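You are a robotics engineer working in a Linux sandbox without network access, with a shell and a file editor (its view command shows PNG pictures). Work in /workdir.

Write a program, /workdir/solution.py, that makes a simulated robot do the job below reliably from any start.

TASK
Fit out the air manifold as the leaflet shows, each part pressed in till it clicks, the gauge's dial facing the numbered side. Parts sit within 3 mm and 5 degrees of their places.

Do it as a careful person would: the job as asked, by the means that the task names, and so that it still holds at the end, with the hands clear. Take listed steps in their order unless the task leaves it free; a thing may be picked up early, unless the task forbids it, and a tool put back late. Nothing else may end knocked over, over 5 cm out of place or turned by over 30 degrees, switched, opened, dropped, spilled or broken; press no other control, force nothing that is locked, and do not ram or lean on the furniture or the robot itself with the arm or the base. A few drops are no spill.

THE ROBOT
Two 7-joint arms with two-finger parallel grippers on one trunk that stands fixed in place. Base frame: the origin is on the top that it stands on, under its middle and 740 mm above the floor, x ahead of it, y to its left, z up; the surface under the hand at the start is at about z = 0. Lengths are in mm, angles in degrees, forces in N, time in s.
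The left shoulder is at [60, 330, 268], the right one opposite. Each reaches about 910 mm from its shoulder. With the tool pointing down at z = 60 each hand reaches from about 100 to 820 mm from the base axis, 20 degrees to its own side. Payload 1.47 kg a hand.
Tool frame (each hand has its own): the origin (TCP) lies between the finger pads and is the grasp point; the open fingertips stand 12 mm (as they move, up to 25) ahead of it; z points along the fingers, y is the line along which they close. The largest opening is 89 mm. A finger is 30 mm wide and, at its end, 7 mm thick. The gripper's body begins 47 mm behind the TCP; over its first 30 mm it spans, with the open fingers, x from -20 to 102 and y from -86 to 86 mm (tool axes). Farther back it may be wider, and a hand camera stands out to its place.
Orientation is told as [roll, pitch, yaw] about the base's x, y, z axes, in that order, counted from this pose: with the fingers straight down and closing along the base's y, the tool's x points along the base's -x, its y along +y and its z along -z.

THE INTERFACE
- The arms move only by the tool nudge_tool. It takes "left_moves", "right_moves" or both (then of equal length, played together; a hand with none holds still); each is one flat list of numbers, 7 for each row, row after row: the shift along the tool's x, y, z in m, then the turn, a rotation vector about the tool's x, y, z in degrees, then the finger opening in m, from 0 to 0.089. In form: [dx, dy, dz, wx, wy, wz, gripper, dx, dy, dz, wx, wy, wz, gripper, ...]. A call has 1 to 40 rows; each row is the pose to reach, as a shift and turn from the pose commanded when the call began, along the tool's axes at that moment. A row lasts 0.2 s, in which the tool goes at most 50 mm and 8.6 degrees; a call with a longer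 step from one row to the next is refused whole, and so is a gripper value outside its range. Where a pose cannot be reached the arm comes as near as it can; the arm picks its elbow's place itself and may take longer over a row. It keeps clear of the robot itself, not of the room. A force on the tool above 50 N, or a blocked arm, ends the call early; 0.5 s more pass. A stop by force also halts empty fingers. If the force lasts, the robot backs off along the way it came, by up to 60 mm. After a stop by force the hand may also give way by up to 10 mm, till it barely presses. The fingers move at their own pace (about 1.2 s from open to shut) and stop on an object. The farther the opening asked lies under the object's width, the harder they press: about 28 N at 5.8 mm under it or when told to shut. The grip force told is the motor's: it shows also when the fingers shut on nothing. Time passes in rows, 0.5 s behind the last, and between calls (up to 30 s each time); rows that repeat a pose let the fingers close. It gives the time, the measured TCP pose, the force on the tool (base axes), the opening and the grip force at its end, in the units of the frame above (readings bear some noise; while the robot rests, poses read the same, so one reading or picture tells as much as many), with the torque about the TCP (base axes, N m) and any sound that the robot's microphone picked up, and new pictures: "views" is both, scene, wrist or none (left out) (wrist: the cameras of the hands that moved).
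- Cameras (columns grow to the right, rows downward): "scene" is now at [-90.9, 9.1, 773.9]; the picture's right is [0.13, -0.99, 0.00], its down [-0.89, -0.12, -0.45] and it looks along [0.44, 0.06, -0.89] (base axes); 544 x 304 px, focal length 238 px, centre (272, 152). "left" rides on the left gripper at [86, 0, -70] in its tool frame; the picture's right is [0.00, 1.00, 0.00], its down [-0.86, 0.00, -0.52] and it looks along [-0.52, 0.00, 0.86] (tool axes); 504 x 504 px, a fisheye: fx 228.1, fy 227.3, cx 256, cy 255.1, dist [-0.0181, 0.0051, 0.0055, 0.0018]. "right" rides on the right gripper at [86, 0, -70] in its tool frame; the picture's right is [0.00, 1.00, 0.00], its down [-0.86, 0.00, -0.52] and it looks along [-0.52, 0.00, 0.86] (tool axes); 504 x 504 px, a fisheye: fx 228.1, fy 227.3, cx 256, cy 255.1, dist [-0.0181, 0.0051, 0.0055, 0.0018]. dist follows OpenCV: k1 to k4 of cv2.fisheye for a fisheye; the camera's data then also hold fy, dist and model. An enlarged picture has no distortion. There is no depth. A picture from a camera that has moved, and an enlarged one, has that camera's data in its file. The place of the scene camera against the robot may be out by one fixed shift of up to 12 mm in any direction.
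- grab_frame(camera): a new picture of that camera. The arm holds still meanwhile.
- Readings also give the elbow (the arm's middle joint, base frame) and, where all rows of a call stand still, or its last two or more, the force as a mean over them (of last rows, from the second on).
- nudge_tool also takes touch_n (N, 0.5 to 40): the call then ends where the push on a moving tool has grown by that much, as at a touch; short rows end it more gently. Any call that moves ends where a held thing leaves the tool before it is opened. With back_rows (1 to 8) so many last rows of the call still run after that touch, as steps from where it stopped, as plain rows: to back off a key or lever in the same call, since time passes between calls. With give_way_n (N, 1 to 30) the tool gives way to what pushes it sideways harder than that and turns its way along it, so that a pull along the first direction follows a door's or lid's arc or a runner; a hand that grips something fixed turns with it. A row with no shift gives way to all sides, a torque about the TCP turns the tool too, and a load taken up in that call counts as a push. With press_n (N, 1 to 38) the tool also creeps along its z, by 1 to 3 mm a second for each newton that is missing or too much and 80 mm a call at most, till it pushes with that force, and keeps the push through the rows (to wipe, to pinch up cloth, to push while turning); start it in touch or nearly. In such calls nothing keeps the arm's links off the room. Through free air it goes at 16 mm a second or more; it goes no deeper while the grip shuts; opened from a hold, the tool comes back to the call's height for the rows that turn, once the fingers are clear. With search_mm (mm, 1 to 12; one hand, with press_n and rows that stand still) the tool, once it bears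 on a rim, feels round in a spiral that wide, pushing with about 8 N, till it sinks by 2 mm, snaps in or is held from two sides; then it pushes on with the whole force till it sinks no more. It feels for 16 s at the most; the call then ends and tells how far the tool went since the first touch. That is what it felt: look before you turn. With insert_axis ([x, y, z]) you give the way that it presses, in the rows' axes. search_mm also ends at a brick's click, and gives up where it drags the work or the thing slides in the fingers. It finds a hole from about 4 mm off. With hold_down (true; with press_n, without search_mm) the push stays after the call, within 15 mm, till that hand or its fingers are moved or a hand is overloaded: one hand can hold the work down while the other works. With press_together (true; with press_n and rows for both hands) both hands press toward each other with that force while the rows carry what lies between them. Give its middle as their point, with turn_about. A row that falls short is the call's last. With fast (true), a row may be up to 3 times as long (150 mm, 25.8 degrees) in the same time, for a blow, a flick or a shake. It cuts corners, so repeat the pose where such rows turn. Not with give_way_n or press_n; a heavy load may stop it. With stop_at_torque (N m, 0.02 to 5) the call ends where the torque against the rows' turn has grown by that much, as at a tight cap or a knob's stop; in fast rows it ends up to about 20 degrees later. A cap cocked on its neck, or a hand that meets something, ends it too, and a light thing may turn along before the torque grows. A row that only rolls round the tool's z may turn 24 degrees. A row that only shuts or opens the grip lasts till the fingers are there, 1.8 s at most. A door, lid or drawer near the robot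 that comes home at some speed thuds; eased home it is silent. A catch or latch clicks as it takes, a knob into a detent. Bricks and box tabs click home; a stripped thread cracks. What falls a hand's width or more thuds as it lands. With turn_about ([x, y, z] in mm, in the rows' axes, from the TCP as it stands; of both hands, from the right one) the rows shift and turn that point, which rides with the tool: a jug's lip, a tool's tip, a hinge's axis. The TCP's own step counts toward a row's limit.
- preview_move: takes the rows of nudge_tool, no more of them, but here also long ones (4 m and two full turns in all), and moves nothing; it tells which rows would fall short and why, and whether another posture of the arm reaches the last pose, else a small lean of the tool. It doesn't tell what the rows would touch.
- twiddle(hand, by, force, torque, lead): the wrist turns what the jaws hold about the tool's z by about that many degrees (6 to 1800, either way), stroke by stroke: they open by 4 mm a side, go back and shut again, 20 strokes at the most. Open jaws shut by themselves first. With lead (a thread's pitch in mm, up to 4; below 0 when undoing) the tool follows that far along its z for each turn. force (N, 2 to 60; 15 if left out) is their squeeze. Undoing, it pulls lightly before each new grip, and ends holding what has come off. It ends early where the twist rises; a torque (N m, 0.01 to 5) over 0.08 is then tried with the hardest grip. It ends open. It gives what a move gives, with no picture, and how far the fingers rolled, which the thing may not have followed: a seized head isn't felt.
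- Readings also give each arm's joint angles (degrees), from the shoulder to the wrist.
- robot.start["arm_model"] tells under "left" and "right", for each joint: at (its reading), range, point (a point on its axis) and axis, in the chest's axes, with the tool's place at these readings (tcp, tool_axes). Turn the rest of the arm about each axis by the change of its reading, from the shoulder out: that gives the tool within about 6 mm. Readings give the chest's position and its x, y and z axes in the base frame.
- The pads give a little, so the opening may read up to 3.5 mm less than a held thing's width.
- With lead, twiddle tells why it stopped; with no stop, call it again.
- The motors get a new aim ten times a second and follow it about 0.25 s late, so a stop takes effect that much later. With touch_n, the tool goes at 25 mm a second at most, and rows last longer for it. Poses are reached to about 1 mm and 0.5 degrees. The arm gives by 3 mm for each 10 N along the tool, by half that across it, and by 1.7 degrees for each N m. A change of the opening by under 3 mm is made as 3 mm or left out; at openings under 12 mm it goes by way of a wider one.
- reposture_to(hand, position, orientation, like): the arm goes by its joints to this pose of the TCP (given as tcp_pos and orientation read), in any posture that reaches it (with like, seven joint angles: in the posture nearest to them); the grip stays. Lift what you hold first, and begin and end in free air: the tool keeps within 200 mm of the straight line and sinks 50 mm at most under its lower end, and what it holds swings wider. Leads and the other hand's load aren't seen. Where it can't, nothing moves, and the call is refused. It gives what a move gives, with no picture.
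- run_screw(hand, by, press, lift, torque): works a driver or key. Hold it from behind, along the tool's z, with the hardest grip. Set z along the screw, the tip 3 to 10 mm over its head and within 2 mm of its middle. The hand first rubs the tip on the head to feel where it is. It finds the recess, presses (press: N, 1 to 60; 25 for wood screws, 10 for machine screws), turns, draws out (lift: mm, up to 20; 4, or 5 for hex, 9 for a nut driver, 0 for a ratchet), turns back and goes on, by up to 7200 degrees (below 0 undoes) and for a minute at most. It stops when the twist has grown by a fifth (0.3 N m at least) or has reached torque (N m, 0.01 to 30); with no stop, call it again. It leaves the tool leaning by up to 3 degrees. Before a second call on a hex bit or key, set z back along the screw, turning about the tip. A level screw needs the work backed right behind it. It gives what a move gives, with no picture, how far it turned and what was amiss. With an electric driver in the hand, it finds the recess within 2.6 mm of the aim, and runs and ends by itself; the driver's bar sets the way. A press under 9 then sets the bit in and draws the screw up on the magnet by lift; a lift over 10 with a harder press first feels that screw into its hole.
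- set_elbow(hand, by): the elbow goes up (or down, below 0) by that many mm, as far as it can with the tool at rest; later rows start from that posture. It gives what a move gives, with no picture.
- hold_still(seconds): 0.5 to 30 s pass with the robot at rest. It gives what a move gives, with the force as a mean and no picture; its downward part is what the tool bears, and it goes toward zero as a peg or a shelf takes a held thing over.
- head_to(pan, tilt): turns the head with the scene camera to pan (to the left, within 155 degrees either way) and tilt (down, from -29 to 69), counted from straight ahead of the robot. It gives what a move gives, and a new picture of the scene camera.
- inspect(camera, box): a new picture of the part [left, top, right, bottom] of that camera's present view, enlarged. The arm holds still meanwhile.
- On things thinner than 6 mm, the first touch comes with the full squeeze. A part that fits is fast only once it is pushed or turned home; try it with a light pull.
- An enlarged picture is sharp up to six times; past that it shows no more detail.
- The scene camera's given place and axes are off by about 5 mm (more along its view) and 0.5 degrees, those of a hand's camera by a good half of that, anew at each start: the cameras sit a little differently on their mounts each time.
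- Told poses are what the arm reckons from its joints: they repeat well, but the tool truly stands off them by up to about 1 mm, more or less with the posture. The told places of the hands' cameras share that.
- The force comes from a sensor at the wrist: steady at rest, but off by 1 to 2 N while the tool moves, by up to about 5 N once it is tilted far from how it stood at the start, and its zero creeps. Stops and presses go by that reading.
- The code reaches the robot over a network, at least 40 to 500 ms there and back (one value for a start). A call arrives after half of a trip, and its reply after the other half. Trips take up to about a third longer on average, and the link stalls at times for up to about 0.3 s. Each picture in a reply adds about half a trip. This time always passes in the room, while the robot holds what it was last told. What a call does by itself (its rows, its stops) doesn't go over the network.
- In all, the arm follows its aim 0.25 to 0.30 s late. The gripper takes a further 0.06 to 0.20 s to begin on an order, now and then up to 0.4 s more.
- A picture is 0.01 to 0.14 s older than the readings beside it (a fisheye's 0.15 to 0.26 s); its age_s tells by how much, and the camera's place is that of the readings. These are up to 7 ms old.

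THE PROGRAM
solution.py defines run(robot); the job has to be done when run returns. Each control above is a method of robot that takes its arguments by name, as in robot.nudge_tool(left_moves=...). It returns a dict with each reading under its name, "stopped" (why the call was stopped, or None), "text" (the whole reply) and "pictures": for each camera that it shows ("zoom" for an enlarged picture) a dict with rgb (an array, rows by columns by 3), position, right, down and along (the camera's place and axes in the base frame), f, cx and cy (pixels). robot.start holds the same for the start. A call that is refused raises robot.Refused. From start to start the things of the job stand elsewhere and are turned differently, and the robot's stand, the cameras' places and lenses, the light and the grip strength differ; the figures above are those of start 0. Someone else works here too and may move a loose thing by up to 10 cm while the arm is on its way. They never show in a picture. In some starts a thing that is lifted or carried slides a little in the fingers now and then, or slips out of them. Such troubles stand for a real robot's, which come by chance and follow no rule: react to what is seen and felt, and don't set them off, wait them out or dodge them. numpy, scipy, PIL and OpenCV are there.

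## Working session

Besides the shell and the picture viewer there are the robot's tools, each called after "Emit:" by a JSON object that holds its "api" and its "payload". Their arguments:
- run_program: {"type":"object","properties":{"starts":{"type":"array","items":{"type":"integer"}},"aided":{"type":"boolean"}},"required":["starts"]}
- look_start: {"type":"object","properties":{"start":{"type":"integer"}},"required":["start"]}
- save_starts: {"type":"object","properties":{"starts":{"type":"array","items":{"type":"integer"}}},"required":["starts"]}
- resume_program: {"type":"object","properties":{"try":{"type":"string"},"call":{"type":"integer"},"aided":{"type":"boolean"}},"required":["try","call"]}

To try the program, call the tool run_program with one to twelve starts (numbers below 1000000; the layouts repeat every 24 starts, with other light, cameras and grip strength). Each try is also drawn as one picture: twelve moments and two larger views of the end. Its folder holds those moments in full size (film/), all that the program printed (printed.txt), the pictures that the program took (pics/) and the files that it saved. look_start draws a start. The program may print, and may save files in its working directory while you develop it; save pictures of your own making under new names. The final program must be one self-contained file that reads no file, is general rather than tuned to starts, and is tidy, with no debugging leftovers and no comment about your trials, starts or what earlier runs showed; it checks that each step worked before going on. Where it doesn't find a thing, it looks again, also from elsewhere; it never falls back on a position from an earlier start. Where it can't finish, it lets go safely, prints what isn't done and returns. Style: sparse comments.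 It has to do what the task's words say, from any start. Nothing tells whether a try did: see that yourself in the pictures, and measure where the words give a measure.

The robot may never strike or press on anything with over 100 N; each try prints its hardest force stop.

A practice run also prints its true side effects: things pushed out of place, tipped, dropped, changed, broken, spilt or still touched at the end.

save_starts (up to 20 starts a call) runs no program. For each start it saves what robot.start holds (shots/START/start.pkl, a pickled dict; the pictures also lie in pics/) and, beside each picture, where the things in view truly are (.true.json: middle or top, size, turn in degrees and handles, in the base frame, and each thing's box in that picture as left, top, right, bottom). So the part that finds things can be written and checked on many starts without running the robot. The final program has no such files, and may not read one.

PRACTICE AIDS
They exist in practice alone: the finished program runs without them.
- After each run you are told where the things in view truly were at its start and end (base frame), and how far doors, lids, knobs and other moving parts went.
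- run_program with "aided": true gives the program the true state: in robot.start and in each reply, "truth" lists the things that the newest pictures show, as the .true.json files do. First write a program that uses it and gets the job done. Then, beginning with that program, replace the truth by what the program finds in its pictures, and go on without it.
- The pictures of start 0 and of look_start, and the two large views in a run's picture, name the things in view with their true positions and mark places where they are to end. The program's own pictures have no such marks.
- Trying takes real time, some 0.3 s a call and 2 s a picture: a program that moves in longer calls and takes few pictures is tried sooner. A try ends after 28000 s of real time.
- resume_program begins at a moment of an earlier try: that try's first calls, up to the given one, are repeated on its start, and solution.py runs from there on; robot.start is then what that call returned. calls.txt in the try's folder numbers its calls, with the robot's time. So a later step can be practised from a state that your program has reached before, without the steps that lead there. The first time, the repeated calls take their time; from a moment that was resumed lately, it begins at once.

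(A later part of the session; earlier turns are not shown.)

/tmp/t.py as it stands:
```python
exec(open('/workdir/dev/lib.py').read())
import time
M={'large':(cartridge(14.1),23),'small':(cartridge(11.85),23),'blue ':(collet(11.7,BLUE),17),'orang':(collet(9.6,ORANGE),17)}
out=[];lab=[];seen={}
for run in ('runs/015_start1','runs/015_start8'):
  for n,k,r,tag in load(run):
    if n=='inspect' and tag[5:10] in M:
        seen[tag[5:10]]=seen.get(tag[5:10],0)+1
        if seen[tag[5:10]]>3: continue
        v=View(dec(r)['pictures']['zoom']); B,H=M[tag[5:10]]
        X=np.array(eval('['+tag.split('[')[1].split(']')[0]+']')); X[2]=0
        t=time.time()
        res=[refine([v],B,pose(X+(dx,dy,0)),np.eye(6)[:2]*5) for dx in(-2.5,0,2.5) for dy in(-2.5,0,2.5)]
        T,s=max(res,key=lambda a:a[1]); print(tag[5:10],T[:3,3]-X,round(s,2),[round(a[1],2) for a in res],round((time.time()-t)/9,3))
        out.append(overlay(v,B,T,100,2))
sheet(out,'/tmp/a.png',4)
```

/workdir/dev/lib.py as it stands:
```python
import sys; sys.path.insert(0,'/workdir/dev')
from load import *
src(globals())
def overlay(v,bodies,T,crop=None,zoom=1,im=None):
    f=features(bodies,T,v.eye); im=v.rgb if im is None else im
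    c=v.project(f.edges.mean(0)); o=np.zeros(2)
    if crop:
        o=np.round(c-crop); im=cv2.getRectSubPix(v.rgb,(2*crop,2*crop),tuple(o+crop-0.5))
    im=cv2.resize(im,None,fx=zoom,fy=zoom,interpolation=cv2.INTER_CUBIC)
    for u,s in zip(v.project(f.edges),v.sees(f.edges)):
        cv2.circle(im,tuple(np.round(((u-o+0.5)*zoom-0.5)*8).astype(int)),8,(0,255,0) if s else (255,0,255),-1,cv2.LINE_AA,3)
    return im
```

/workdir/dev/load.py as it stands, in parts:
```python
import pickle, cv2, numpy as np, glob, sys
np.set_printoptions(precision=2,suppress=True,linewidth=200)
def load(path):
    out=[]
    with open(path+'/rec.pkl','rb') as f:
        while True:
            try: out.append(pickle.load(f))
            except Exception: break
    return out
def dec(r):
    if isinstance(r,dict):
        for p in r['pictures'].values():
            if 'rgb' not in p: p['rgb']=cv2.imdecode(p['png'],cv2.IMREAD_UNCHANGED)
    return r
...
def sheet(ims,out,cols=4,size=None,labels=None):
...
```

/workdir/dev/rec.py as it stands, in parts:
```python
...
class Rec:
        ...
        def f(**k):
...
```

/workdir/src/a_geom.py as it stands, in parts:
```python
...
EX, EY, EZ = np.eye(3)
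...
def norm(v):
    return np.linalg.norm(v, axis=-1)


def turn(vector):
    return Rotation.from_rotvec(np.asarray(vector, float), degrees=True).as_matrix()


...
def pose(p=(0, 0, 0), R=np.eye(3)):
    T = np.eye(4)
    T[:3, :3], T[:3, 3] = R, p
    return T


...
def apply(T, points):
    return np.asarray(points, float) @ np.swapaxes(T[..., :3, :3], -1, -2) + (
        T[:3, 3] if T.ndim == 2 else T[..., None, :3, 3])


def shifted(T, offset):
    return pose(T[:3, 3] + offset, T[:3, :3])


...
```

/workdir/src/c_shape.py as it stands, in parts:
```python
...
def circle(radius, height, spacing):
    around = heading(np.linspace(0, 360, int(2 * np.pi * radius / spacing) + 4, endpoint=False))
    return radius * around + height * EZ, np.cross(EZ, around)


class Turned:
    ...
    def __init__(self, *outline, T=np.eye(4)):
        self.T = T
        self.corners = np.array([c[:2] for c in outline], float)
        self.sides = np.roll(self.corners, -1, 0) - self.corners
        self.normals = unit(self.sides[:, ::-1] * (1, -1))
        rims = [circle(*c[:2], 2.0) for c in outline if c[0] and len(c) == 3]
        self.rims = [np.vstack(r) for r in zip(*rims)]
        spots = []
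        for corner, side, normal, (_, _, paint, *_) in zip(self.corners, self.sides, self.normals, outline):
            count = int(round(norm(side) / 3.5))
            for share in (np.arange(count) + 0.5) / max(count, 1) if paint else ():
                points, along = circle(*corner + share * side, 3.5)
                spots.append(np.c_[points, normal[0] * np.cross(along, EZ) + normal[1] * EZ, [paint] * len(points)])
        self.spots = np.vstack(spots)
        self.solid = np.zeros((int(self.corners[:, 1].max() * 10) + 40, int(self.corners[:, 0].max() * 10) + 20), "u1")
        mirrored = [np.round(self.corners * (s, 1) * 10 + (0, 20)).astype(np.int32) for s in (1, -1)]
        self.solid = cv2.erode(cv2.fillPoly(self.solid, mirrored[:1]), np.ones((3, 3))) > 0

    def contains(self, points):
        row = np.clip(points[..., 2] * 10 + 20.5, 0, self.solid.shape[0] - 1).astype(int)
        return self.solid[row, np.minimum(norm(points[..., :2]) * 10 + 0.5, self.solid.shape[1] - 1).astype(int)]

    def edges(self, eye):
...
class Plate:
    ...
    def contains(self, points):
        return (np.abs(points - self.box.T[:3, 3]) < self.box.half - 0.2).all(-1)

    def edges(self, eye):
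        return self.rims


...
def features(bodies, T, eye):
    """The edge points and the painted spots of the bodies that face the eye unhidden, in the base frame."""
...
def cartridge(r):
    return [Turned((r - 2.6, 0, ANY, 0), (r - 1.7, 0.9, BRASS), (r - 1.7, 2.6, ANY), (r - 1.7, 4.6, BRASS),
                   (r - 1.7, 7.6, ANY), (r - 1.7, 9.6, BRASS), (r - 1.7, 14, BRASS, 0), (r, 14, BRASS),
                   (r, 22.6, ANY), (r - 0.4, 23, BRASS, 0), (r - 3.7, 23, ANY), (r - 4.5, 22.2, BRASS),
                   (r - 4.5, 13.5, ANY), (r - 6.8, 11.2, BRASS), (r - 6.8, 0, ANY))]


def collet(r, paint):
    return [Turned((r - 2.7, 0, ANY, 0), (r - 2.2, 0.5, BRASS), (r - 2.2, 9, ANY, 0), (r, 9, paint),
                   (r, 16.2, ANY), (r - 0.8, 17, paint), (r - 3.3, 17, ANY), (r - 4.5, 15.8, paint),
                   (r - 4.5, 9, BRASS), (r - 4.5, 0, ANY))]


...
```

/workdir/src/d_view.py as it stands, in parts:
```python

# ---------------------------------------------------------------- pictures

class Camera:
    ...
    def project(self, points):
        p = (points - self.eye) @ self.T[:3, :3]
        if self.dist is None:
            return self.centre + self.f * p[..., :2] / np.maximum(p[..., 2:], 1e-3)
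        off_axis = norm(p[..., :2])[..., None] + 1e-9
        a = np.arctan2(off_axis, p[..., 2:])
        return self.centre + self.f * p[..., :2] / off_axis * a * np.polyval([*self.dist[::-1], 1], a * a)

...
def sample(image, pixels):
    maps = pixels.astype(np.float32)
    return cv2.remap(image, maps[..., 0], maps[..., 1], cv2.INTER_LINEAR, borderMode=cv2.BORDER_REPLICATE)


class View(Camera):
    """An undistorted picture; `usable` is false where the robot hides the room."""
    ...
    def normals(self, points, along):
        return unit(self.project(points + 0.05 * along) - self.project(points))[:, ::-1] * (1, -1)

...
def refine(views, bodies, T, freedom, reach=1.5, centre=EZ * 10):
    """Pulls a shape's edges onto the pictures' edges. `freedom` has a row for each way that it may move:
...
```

View /tmp/a.png

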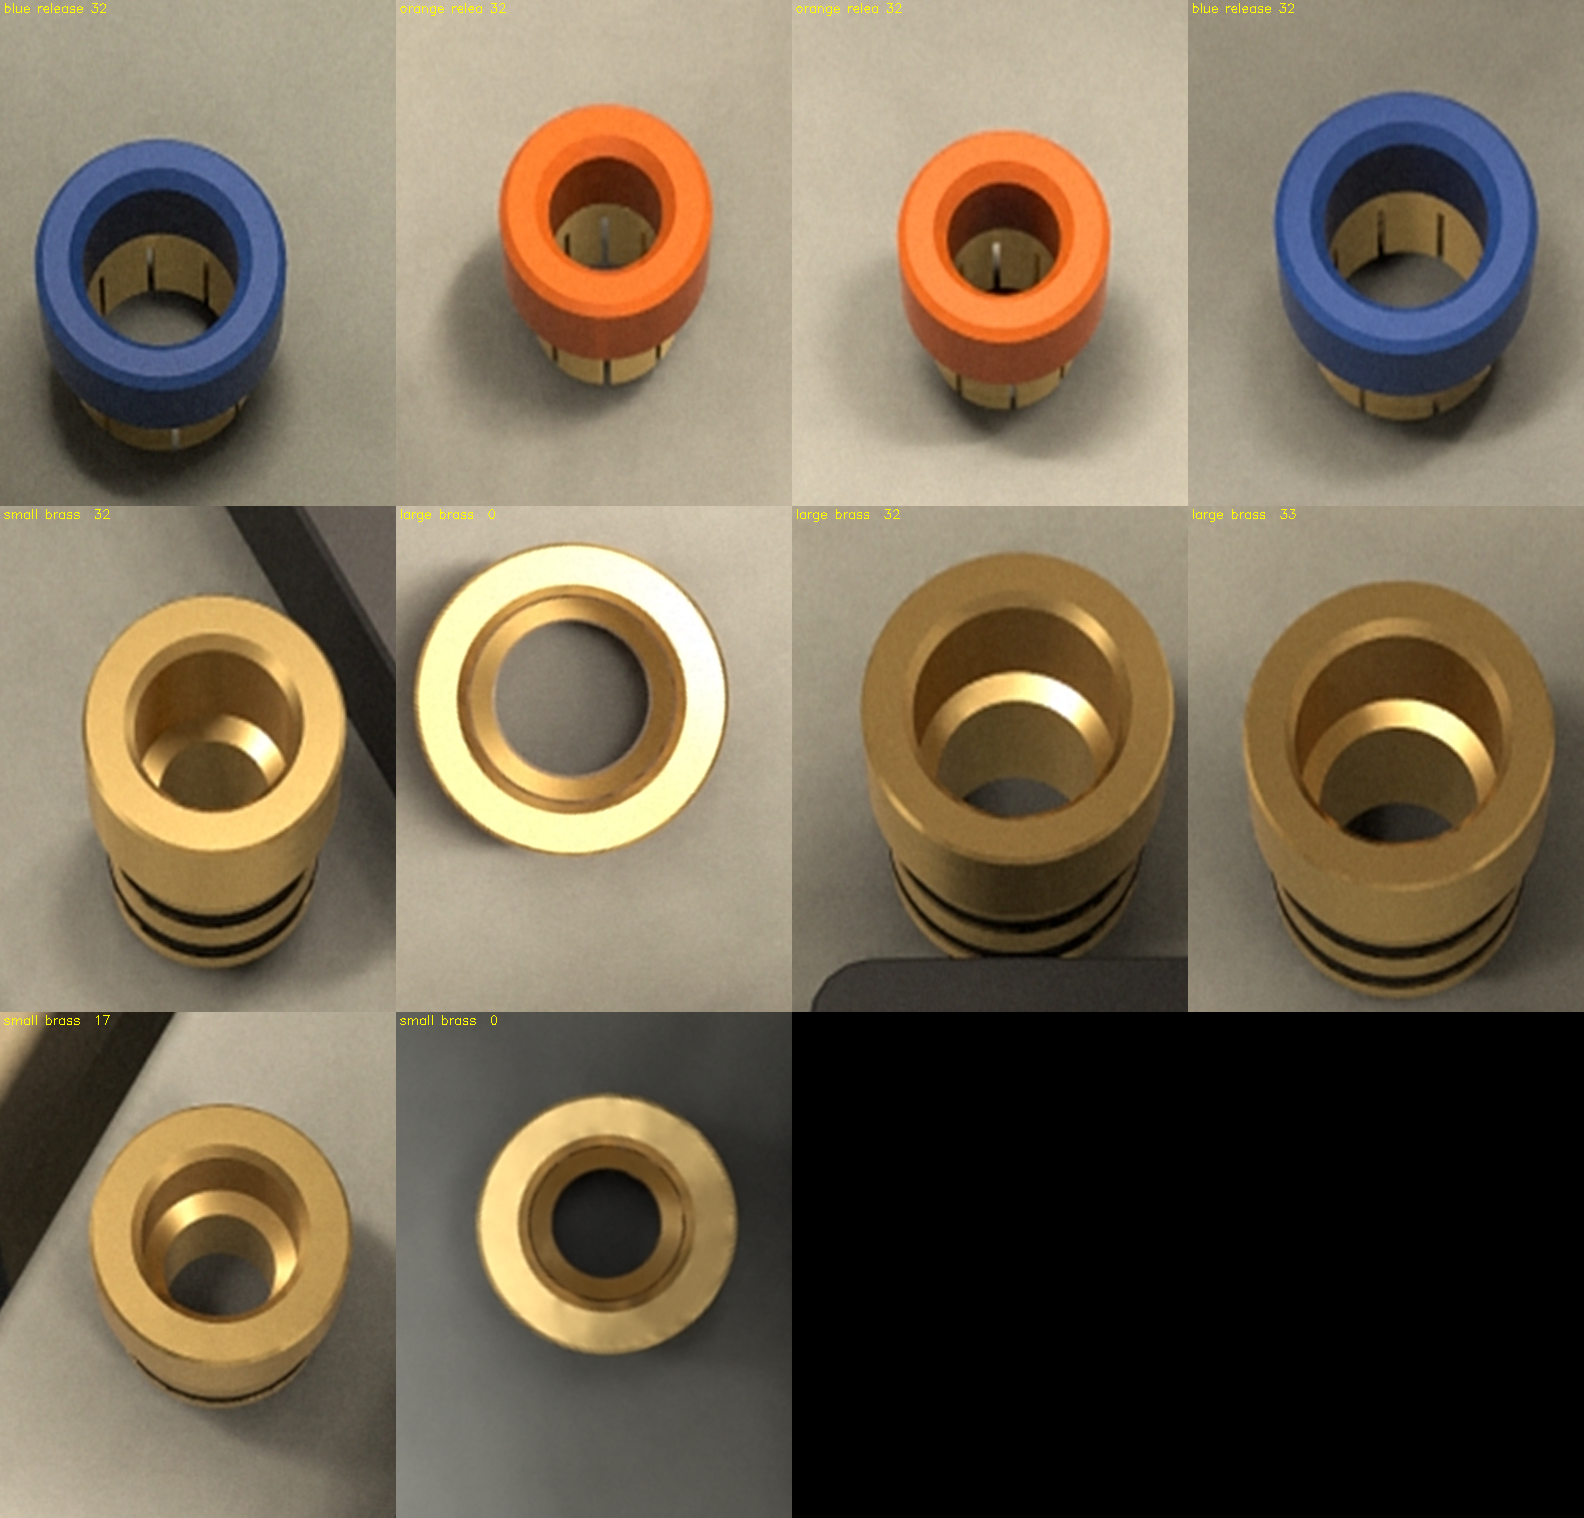

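```bash
cd /workdir; python3 - <<'E'
s=open('src/c_shape.py').read()
a=s.index("        self.solid = np.zeros("); b=s.index("    def contains(self, points):\n        row")
s=s[:a]+'''        tenths = np.round(self.corners * 10 + (0, 20)).astype(np.int32)
        section = cv2.fillPoly(np.zeros(tenths.max(0)[::-1] + 20, "u1"), [tenths], 1)
        self.solid = cv2.erode(section, np.ones((3, 3))) > 0

'''+s[b:]
open('src/c_shape.py','w').write(s)
s=open('dev/load.py').read()
s=s.replace("np.set_printoptions","import os\nif os.path.exists('/tmp/a.png'): os.remove('/tmp/a.png')\nnp.set_printoptions")
open('dev/load.py','w').write(s)
E
python3 /tmp/t.py
```

```text
blue  [ 2.87 -2.48  0.  ] 0.27 [0.14, 0.16, 0.12, 0.17, 0.14, 0.16, 0.27, 0.2, 0.19] 0.019
orang [-1.21  0.02  0.  ] 0.65 [0.16, 0.65, 0.22, 0.18, 0.65, 0.18, 0.14, 0.17, 0.18] 0.016
orang [2.95 1.21 0.  ] 0.73 [0.16, 0.16, 0.21, 0.19, 0.2, 0.18, 0.18, 0.73, 0.73] 0.016
blue  [2.47 1.01 0.  ] 0.46 [0.14, 0.2, 0.25, 0.14, 0.2, 0.21, 0.18, 0.41, 0.46] 0.02
small [2.39 0.3  0.  ] 0.57 [0.19, 0.17, 0.19, 0.16, 0.35, 0.18, 0.22, 0.57, 0.46] 0.025
blue  [2.01 1.26 0.  ] 0.44 [0.19, 0.2, 0.15, 0.18, 0.26, 0.17, 0.18, 0.43, 0.44] 0.02
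large [-0.47 -2.1   0.  ] 0.64 [0.43, 0.14, 0.15, 0.64, 0.53, 0.15, 0.17, 0.17, 0.18] 0.021
large [-0.22 -2.47  0.  ] 0.58 [0.28, 0.18, 0.16, 0.58, 0.31, 0.18, 0.15, 0.18, 0.17] 0.028
large [-2.7  -1.17  0.  ] 0.6 [0.6, 0.6, 0.17, 0.15, 0.16, 0.15, 0.17, 0.16, 0.12] 0.028
small [-1.06 -2.89  0.  ] 0.52 [0.52, 0.15, 0.14, 0.51, 0.14, 0.17, 0.14, 0.2, 0.19] 0.021
orang [ 3.33 -1.56  0.  ] 0.81 [0.15, 0.18, 0.15, 0.27, 0.21, 0.2, 0.81, 0.31, 0.23] 0.016
small [-0.76 -3.06  0.  ] 0.43 [0.43, 0.15, 0.14, 0.41, 0.15, 0.12, 0.19, 0.16, 0.14] 0.025
```

View /tmp/a.png

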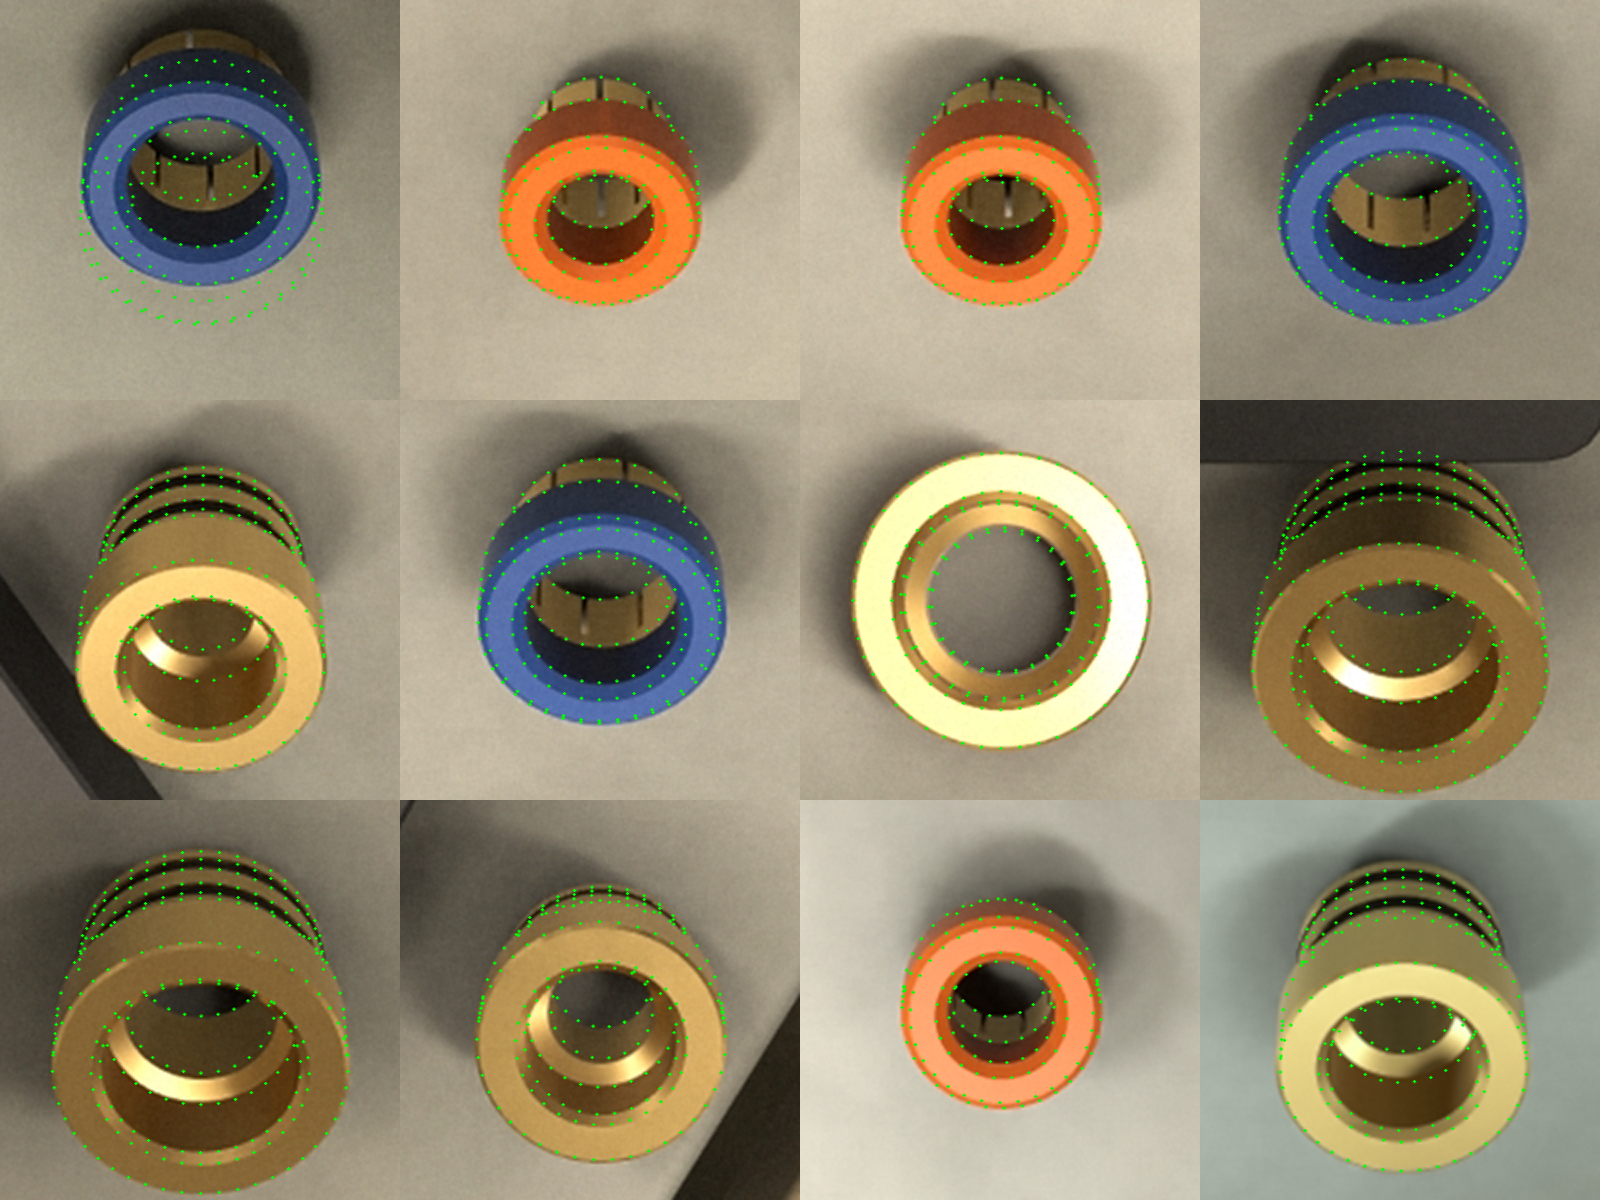

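```bash
cd /workdir; cat > /tmp/t.py <<'E'
exec(open('/workdir/dev/lib.py').read())
import time,json
def lying(tilt,z,mid,roll=0): return pose((0,0,z))@pose(R=turn(EY*tilt)@turn(EZ*roll))@pose((0,0,-mid))
M={'large':(cartridge(14.1),pose(),0),'small':(cartridge(11.85),pose(),0),'blue ':(collet(11.7,BLUE),pose(),0),'orang':(collet(9.6,ORANGE),pose(),0),
'push-':(HOSE_TAIL,lying(96,9,25.5),1),'yello':(STOPPER,lying(83,9.6,21),1),'sinte':(SILENCER,lying(90,8,24.5),1),'black':(GAUGE,lying(90,10,37,90+180*0),1)}
print(M['black'][1])
def field(v,k):
    s=cv2.resize(v.shade,None,fx=1/k,fy=1/k,interpolation=cv2.INTER_AREA)
    gx,gy=cv2.Sobel(s,-1,1,0)/8,cv2.Sobel(s,-1,0,1)/8
    F=np.dstack([(gx*gx-gy*gy).sum(2),2*(gx*gy).sum(2)]); F/=norm(F)[...,None]+0.005
    return F
out=[];res=[]
for run in ['runs/014_start0']+[f'runs/015_start{i}' for i in (1,2,3,5,6,8)]:
  for n,k,r,tag in load(run):
    if n=='inspect' and tag[5:10] in M:
        key=tag[5:10]; p=dec(r)['pictures']['zoom']
        v=View(p); B,T0,yaws=M[key]
        X=np.array(eval('['+tag.split('[')[1].split(']')[0]+']'))
        if X[2]>20: continue
        X[2]=0; F=field(v,3); best=(-1,)
        g=np.stack(np.meshgrid(np.arange(-7,7.1,.6),np.arange(-7,7.1,.6),[0]),-1).reshape(-1,3)
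        for yaw in (range(0,360,5) if yaws else [0]):
            T=pose(X,turn(EZ*yaw))@T0; f=features(B,T,v.eye); e,a=f.edges[::2],f.along[::2]; nn=v.normals(e,a)
            d=np.c_[nn[:,0]**2-nn[:,1]**2,2*nn[:,0]*nn[:,1]]
            s=(sample(F,(v.project(e[:,None]+g)+.5)/3-.5)*d[:,None]).sum(-1).mean(0)
            if s.max()>best[0]: best=(s.max(),shifted(T,g[s.argmax()]))
        fr=np.eye(6)[[0,1,5]]*5 if yaws else np.eye(6)[:2]*5
        T,s=refine([v],B,best[1],fr,1.0)
        res.append(dict(run=run,tag=tag,key=key,T=T,s=s,c=best[0],p={a:b for a,b in p.items() if a!='rgb'}))
        if yaws and len(out)<24: out.append(overlay(v,B,T,200,1))
pickle.dump(res,open('/tmp/fits.pkl','wb'))
for key in M: print(key,[(round(r['c'],2),round(r['s'],2)) for r in res if r['key']==key].__repr__().replace('np.float64','').replace('np.float32','').replace('(','').replace(')',''))
sheet(out,'/tmp/a.png',6,0.75)
E
time python3 /tmp/t.py
```

```text
[[  0.  -0.   1. -37.]
 [  1.   0.   0.   0.]
 [ -0.   1.   0.  10.]
 [  0.   0.   0.   1.]]
large [0.85, 0.48, 0.78, 0.43, 0.76, 0.42, 0.83, 0.64, 0.71, 0.57, 0.72, 0.6, 0.79, 0.58, 0.8, 0.56, 0.8, 0.55, 0.8, 0.52, 0.72, 0.47, 0.82, 0.55, 0.75, 0.47, 0.79, 0.45, 0.59, 0.33, 0.74, 0.44, 0.75, 0.48, 0.77, 0.49, 0.75, 0.57, 0.77, 0.57, 0.81, 0.45]
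small [0.77, 0.45, 0.7, 0.46, 0.75, 0.57, 0.78, 0.51, 0.8, 0.56, 0.79, 0.62, 0.76, 0.53, 0.88, 0.61, 0.74, 0.5, 0.77, 0.43, 0.76, 0.41, 0.74, 0.49, 0.75, 0.41, 0.7, 0.41]
blue  [0.86, 0.59, 0.89, 0.57, 0.89, 0.63, 0.84, 0.58, 0.84, 0.36, 0.86, 0.41, 0.85, 0.72, 0.87, 0.42, 0.84, 0.44, 0.84, 0.65, 0.63, 0.28, 0.84, 0.57, 0.82, 0.55, 0.83, 0.56, 0.89, 0.65, 0.85, 0.58, 0.87, 0.71, 0.87, 0.72, 0.85, 0.51, 0.86, 0.42, 0.79, 0.39]
orang [0.76, 0.41, 0.85, 0.4, 0.83, 0.64, 0.85, 0.73, 0.86, 0.66, 0.86, 0.74, 0.87, 0.73, 0.87, 0.72, 0.82, 0.76, 0.81, 0.72, 0.85, 0.67, 0.94, 0.75, 0.9, 0.8, 0.81, 0.43]
push- [0.52, 0.49, 0.4, 0.41, 0.28, 0.26, 0.48, 0.35, 0.52, 0.47, 0.4, 0.52, 0.39, 0.39, 0.38, 0.39, 0.43, 0.5, 0.3, 0.26, 0.46, 0.47, 0.26, 0.25, 0.28, 0.28, 0.39, 0.39]
yello [0.72, 0.56, 0.67, 0.47, 0.69, 0.52, 0.71, 0.44, 0.56, 0.55, 0.64, 0.57, 0.56, 0.43]
sinte [0.58, 0.32, 0.61, 0.45, 0.68, 0.39, 0.6, 0.34, 0.6, 0.46, 0.59, 0.46]
black [0.63, 0.39, 0.59, 0.26, 0.56, 0.4, 0.5, 0.34, 0.6, 0.36, 0.62, 0.34]
real	0m15.308s
user	0m15.310s
sys	0m0.158s
```

View /tmp/a.png

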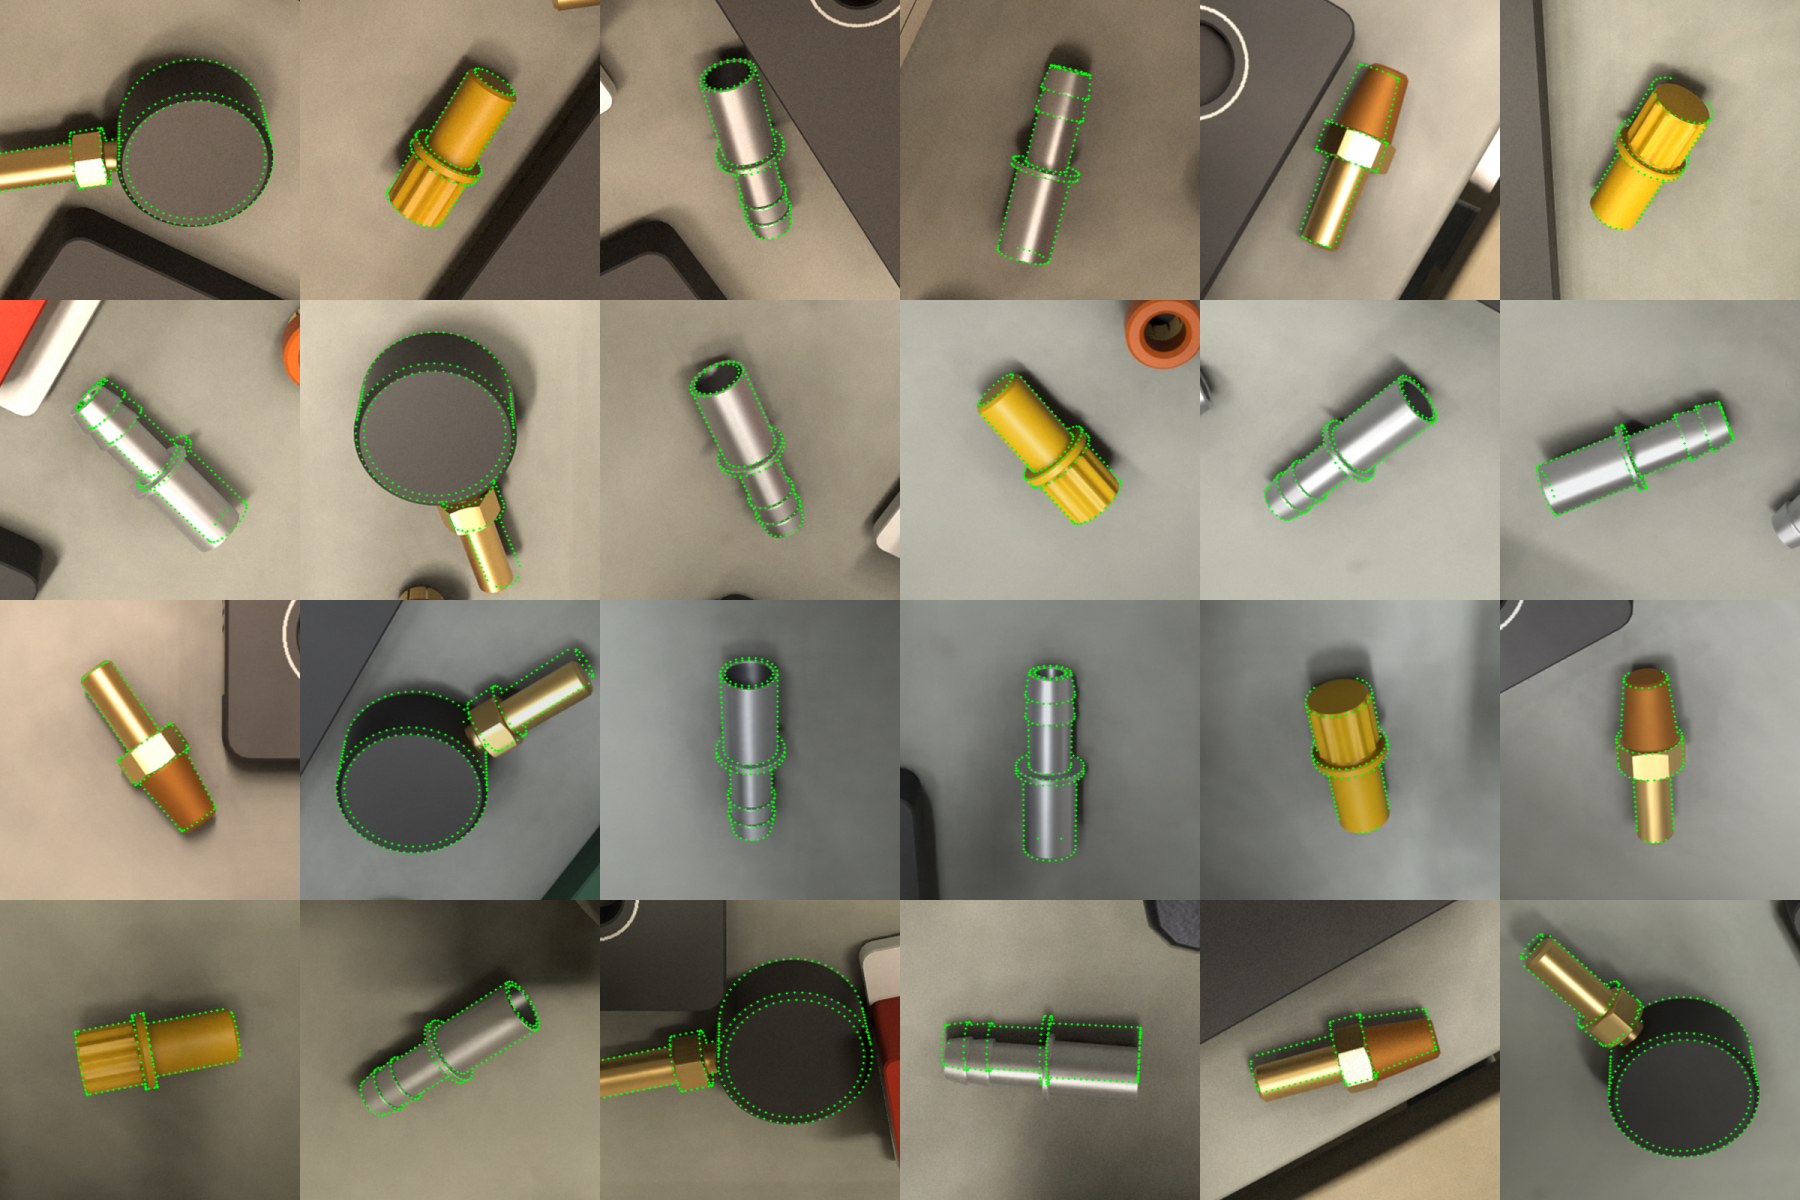

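```bash
cd /workdir; cat > /tmp/t2.py <<'E'
exec(open('/workdir/dev/lib.py').read())
res=pickle.load(open('/tmp/fits.pkl','rb'))
M={'large':cartridge(14.1),'small':cartridge(11.85),'blue ':collet(11.7,BLUE),'orang':collet(9.6,ORANGE),'push-':HOSE_TAIL,'yello':STOPPER,'sinte':SILENCER,'black':GAUGE}
data={}
def feat(v):
    s=cv2.GaussianBlur(v.shade,(0,0),1.5); c=np.dstack([s[...,0]-s[...,1],s[...,1]-s[...,2],s[...,1]])
    ref=np.median(c.reshape(-1,3)[::7],0); return c-ref,ref
refs=[]
for r in res:
    v=View(dec({'pictures':{'z':r['p']}})['pictures']['z']); c,ref=feat(v); refs.append((r['run'][-1],r['tag'][-4:],ref))
    if r['s']<0.33: continue
    f=features(M[r['key']],r['T'],v.eye); x=sample(c,v.project(f.spots)[None])[0]
    for p in set(f.paints): data.setdefault(p,[]).append(x[f.paints==p])
    data.setdefault(0,[]).append(c[5:60:6,::12].reshape(-1,3))
# red block
for run in ['runs/014_start0']+[f'runs/015_start{i}' for i in (1,2,3,5,6,8)]:
  for n,k,r,tag in load(run):
    if n=='inspect' and tag.startswith('calib'):
        v=View(dec(r)['pictures']['zoom']); c,ref=feat(v); x=c[::9,::9].reshape(-1,3); data.setdefault(RED,[]).append(x[(x[:,0]>0.5)&(x[:,1]<0.35)])
cols={0:(128,128,128),BRASS:(200,170,60),BLUE:(40,80,255),ORANGE:(255,120,0),YELLOW:(255,255,0),BRONZE:(120,60,20),RED:(255,0,80),STEEL:(0,255,255),BLACK:(0,0,0),PAPER:(0,0,0)}
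im=np.full((700,1400,3),255,np.uint8)
for p,x in data.items():
    x=np.vstack(x); print(p,len(x),np.percentile(x,[5,25,50,75,95],axis=0).T.round(2).tolist())
    for a in x[np.random.default_rng(0).permutation(len(x))[:1200]]:
        cv2.circle(im,(int(250+a[0]*280),int(480-a[1]*230)),1,cols[p],-1)
        cv2.circle(im,(int(950+a[1]*200),int(300-a[2]*200)),1,cols[p],-1)
for t in np.arange(-1,2.1,.5):
    cv2.putText(im,str(t),(int(250+t*280),690),0,.4,(0,0,0)); cv2.putText(im,str(t),(5,int(480-t*230)),0,.4,(0,0,0))
sheet([im],'/tmp/a.png',1)
import itertools
for k,g in itertools.groupby(sorted(refs,key=lambda a:a[:2]),key=lambda a:a[:2]):
    x=np.array([a[2] for a in g]); print(k,x.mean(0),x.std(0))
E
python3 /tmp/t2.py
```

```text
1 2977 [[-0.02, 0.13, 0.15, 0.18, 0.29], [0.03, 0.33, 0.37, 0.4, 0.58], [-0.9, -0.64, -0.32, -0.0, 0.54]]
2 803 [[-0.36, -0.25, -0.19, -0.14, -0.05], [-0.58, -0.49, -0.43, -0.36, -0.26], [-1.54, -1.14, -0.47, -0.32, -0.16]]
0 39900 [[-0.01, -0.0, 0.0, 0.0, 0.02], [-0.05, -0.01, -0.0, 0.0, 0.02], [-0.73, -0.23, 0.01, 0.12, 0.31]]
8 190 [[-0.01, -0.01, -0.0, 0.0, 0.04], [-0.02, -0.01, -0.0, 0.01, 0.05], [-1.27, -1.16, -1.1, -0.99, -0.81]]
9 480 [[0.01, 0.01, 0.02, 0.02, 0.03], [-0.05, -0.04, -0.04, -0.03, -0.03], [-0.75, -0.68, -0.43, -0.35, -0.16]]
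4 530 [[0.13, 0.2, 0.22, 0.23, 0.24], [0.58, 0.87, 1.07, 1.29, 1.52], [-0.65, -0.26, 0.05, 0.14, 0.41]]
7 787 [[-0.02, -0.01, -0.0, 0.01, 0.03], [-0.08, -0.06, -0.04, -0.03, -0.02], [-0.42, -0.29, -0.08, 0.2, 0.46]]
3 448 [[0.39, 0.48, 0.55, 0.62, 0.68], [0.24, 0.31, 0.39, 0.51, 0.7], [-1.57, -0.97, -0.39, -0.2, -0.07]]
5 153 [[0.22, 0.37, 0.39, 0.4, 0.41], [0.27, 0.6, 0.64, 0.65, 0.67], [-0.79, -0.67, -0.51, -0.31, -0.11]]
6 19047 [[0.59, 0.79, 0.97, 1.0, 1.03], [0.07, 0.14, 0.19, 0.21, 0.23], [-1.11, -0.84, -0.59, -0.4, -0.19]]
('0', 'ight') [0.11 0.17 4.95] [0.   0.01 0.16]
('0', 'left') [0.07 0.13 4.86] [0.   0.01 0.17]
('1', 'ight') [0.04 0.13 5.16] [0.   0.   0.07]
('1', 'left') [0.06 0.13 5.15] [0.   0.01 0.11]
('2', 'ight') [0.01 0.07 5.21] [0.   0.   0.05]
('2', 'left') [0.11 0.15 5.  ] [0.   0.01 0.21]
('3', 'ight') [-0.02  0.04  4.88] [0.   0.   0.07]
('3', 'left') [0.   0.05 5.06] [0.   0.01 0.15]
('5', 'ight') [0.05 0.17 4.83] [0.   0.   0.08]
('5', 'left') [0.04 0.13 5.07] [0.01 0.01 0.13]
('6', 'left') [0.   0.09 4.94] [0.   0.01 0.22]
('8', 'ight') [0.02 0.08 5.21] [0.   0.01 0.08]
('8', 'left') [-0.05  0.07  5.1 ] [0.   0.01 0.09]
```

View /tmp/a.png

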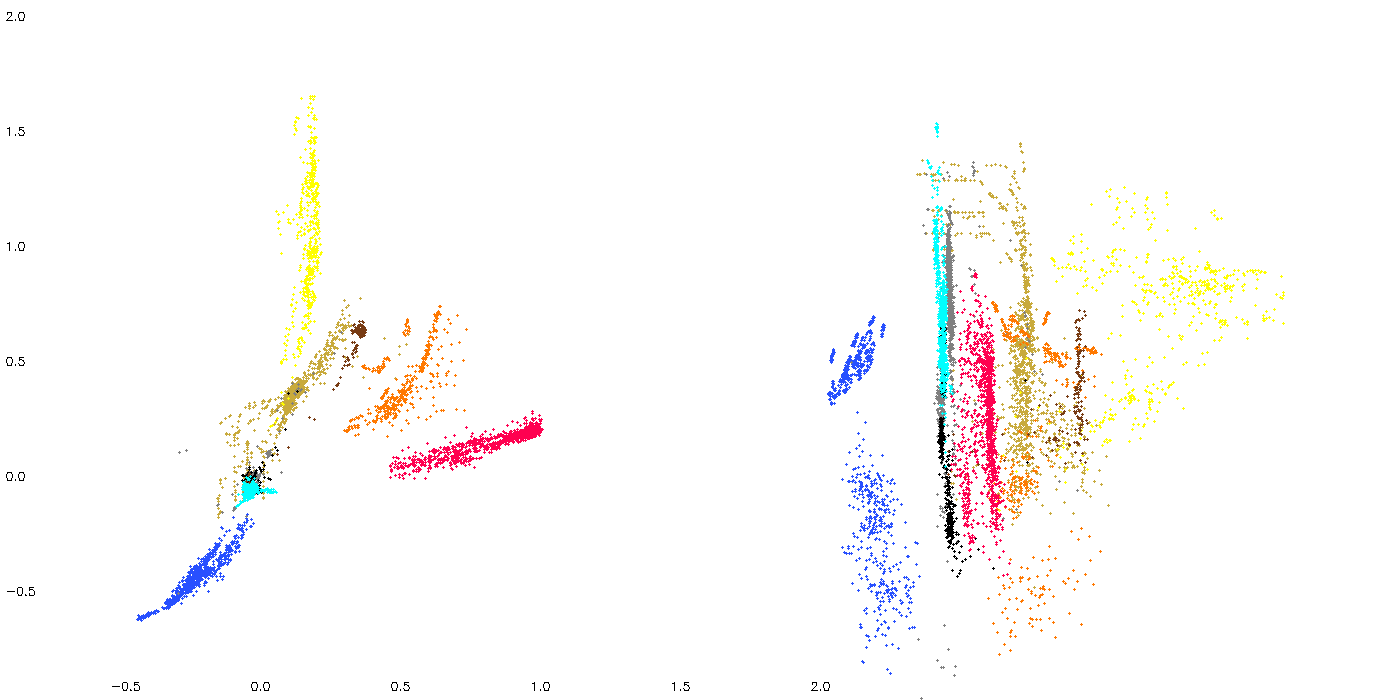

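```bash
cd /workdir; cat > /tmp/t2.py <<'E'
exec(open('/workdir/dev/lib.py').read())
L=load('runs/014_start0'); out=[]
def rect(v,T,hx,hy,S,tick=10):
    a,b=np.meshgrid(np.arange(-hx,hx,1/S),np.arange(-hy,hy,1/S))
    im=sample(v.rgb,v.project(apply(T,np.dstack([a,b,0*a]))))
    for x in range(-(hx//tick)*tick,hx,tick):
        for y in range(-(hy//tick)*tick,hy,tick): cv2.drawMarker(im,(int((x+hx)*S),int((y+hy)*S)),(0,255,255),0,5)
    return im
V=[View(dec(r)['pictures']['zoom']) for n,k,r,tag in L if n=='inspect' and tag.startswith('calib')]
T=pose((325,74.5,38),turn(EZ*-90))
for v in V[:2]+V[3:4]: out.append(rect(v,T,115,50,6.5)); print(v.eye)
sheet(out,'/tmp/a.png',1)
E
python3 /tmp/t2.py
```

```text
[294.1 193.5 234.3]
[209.6 109.  233.7]
[441.3  47.6 234.6]
```

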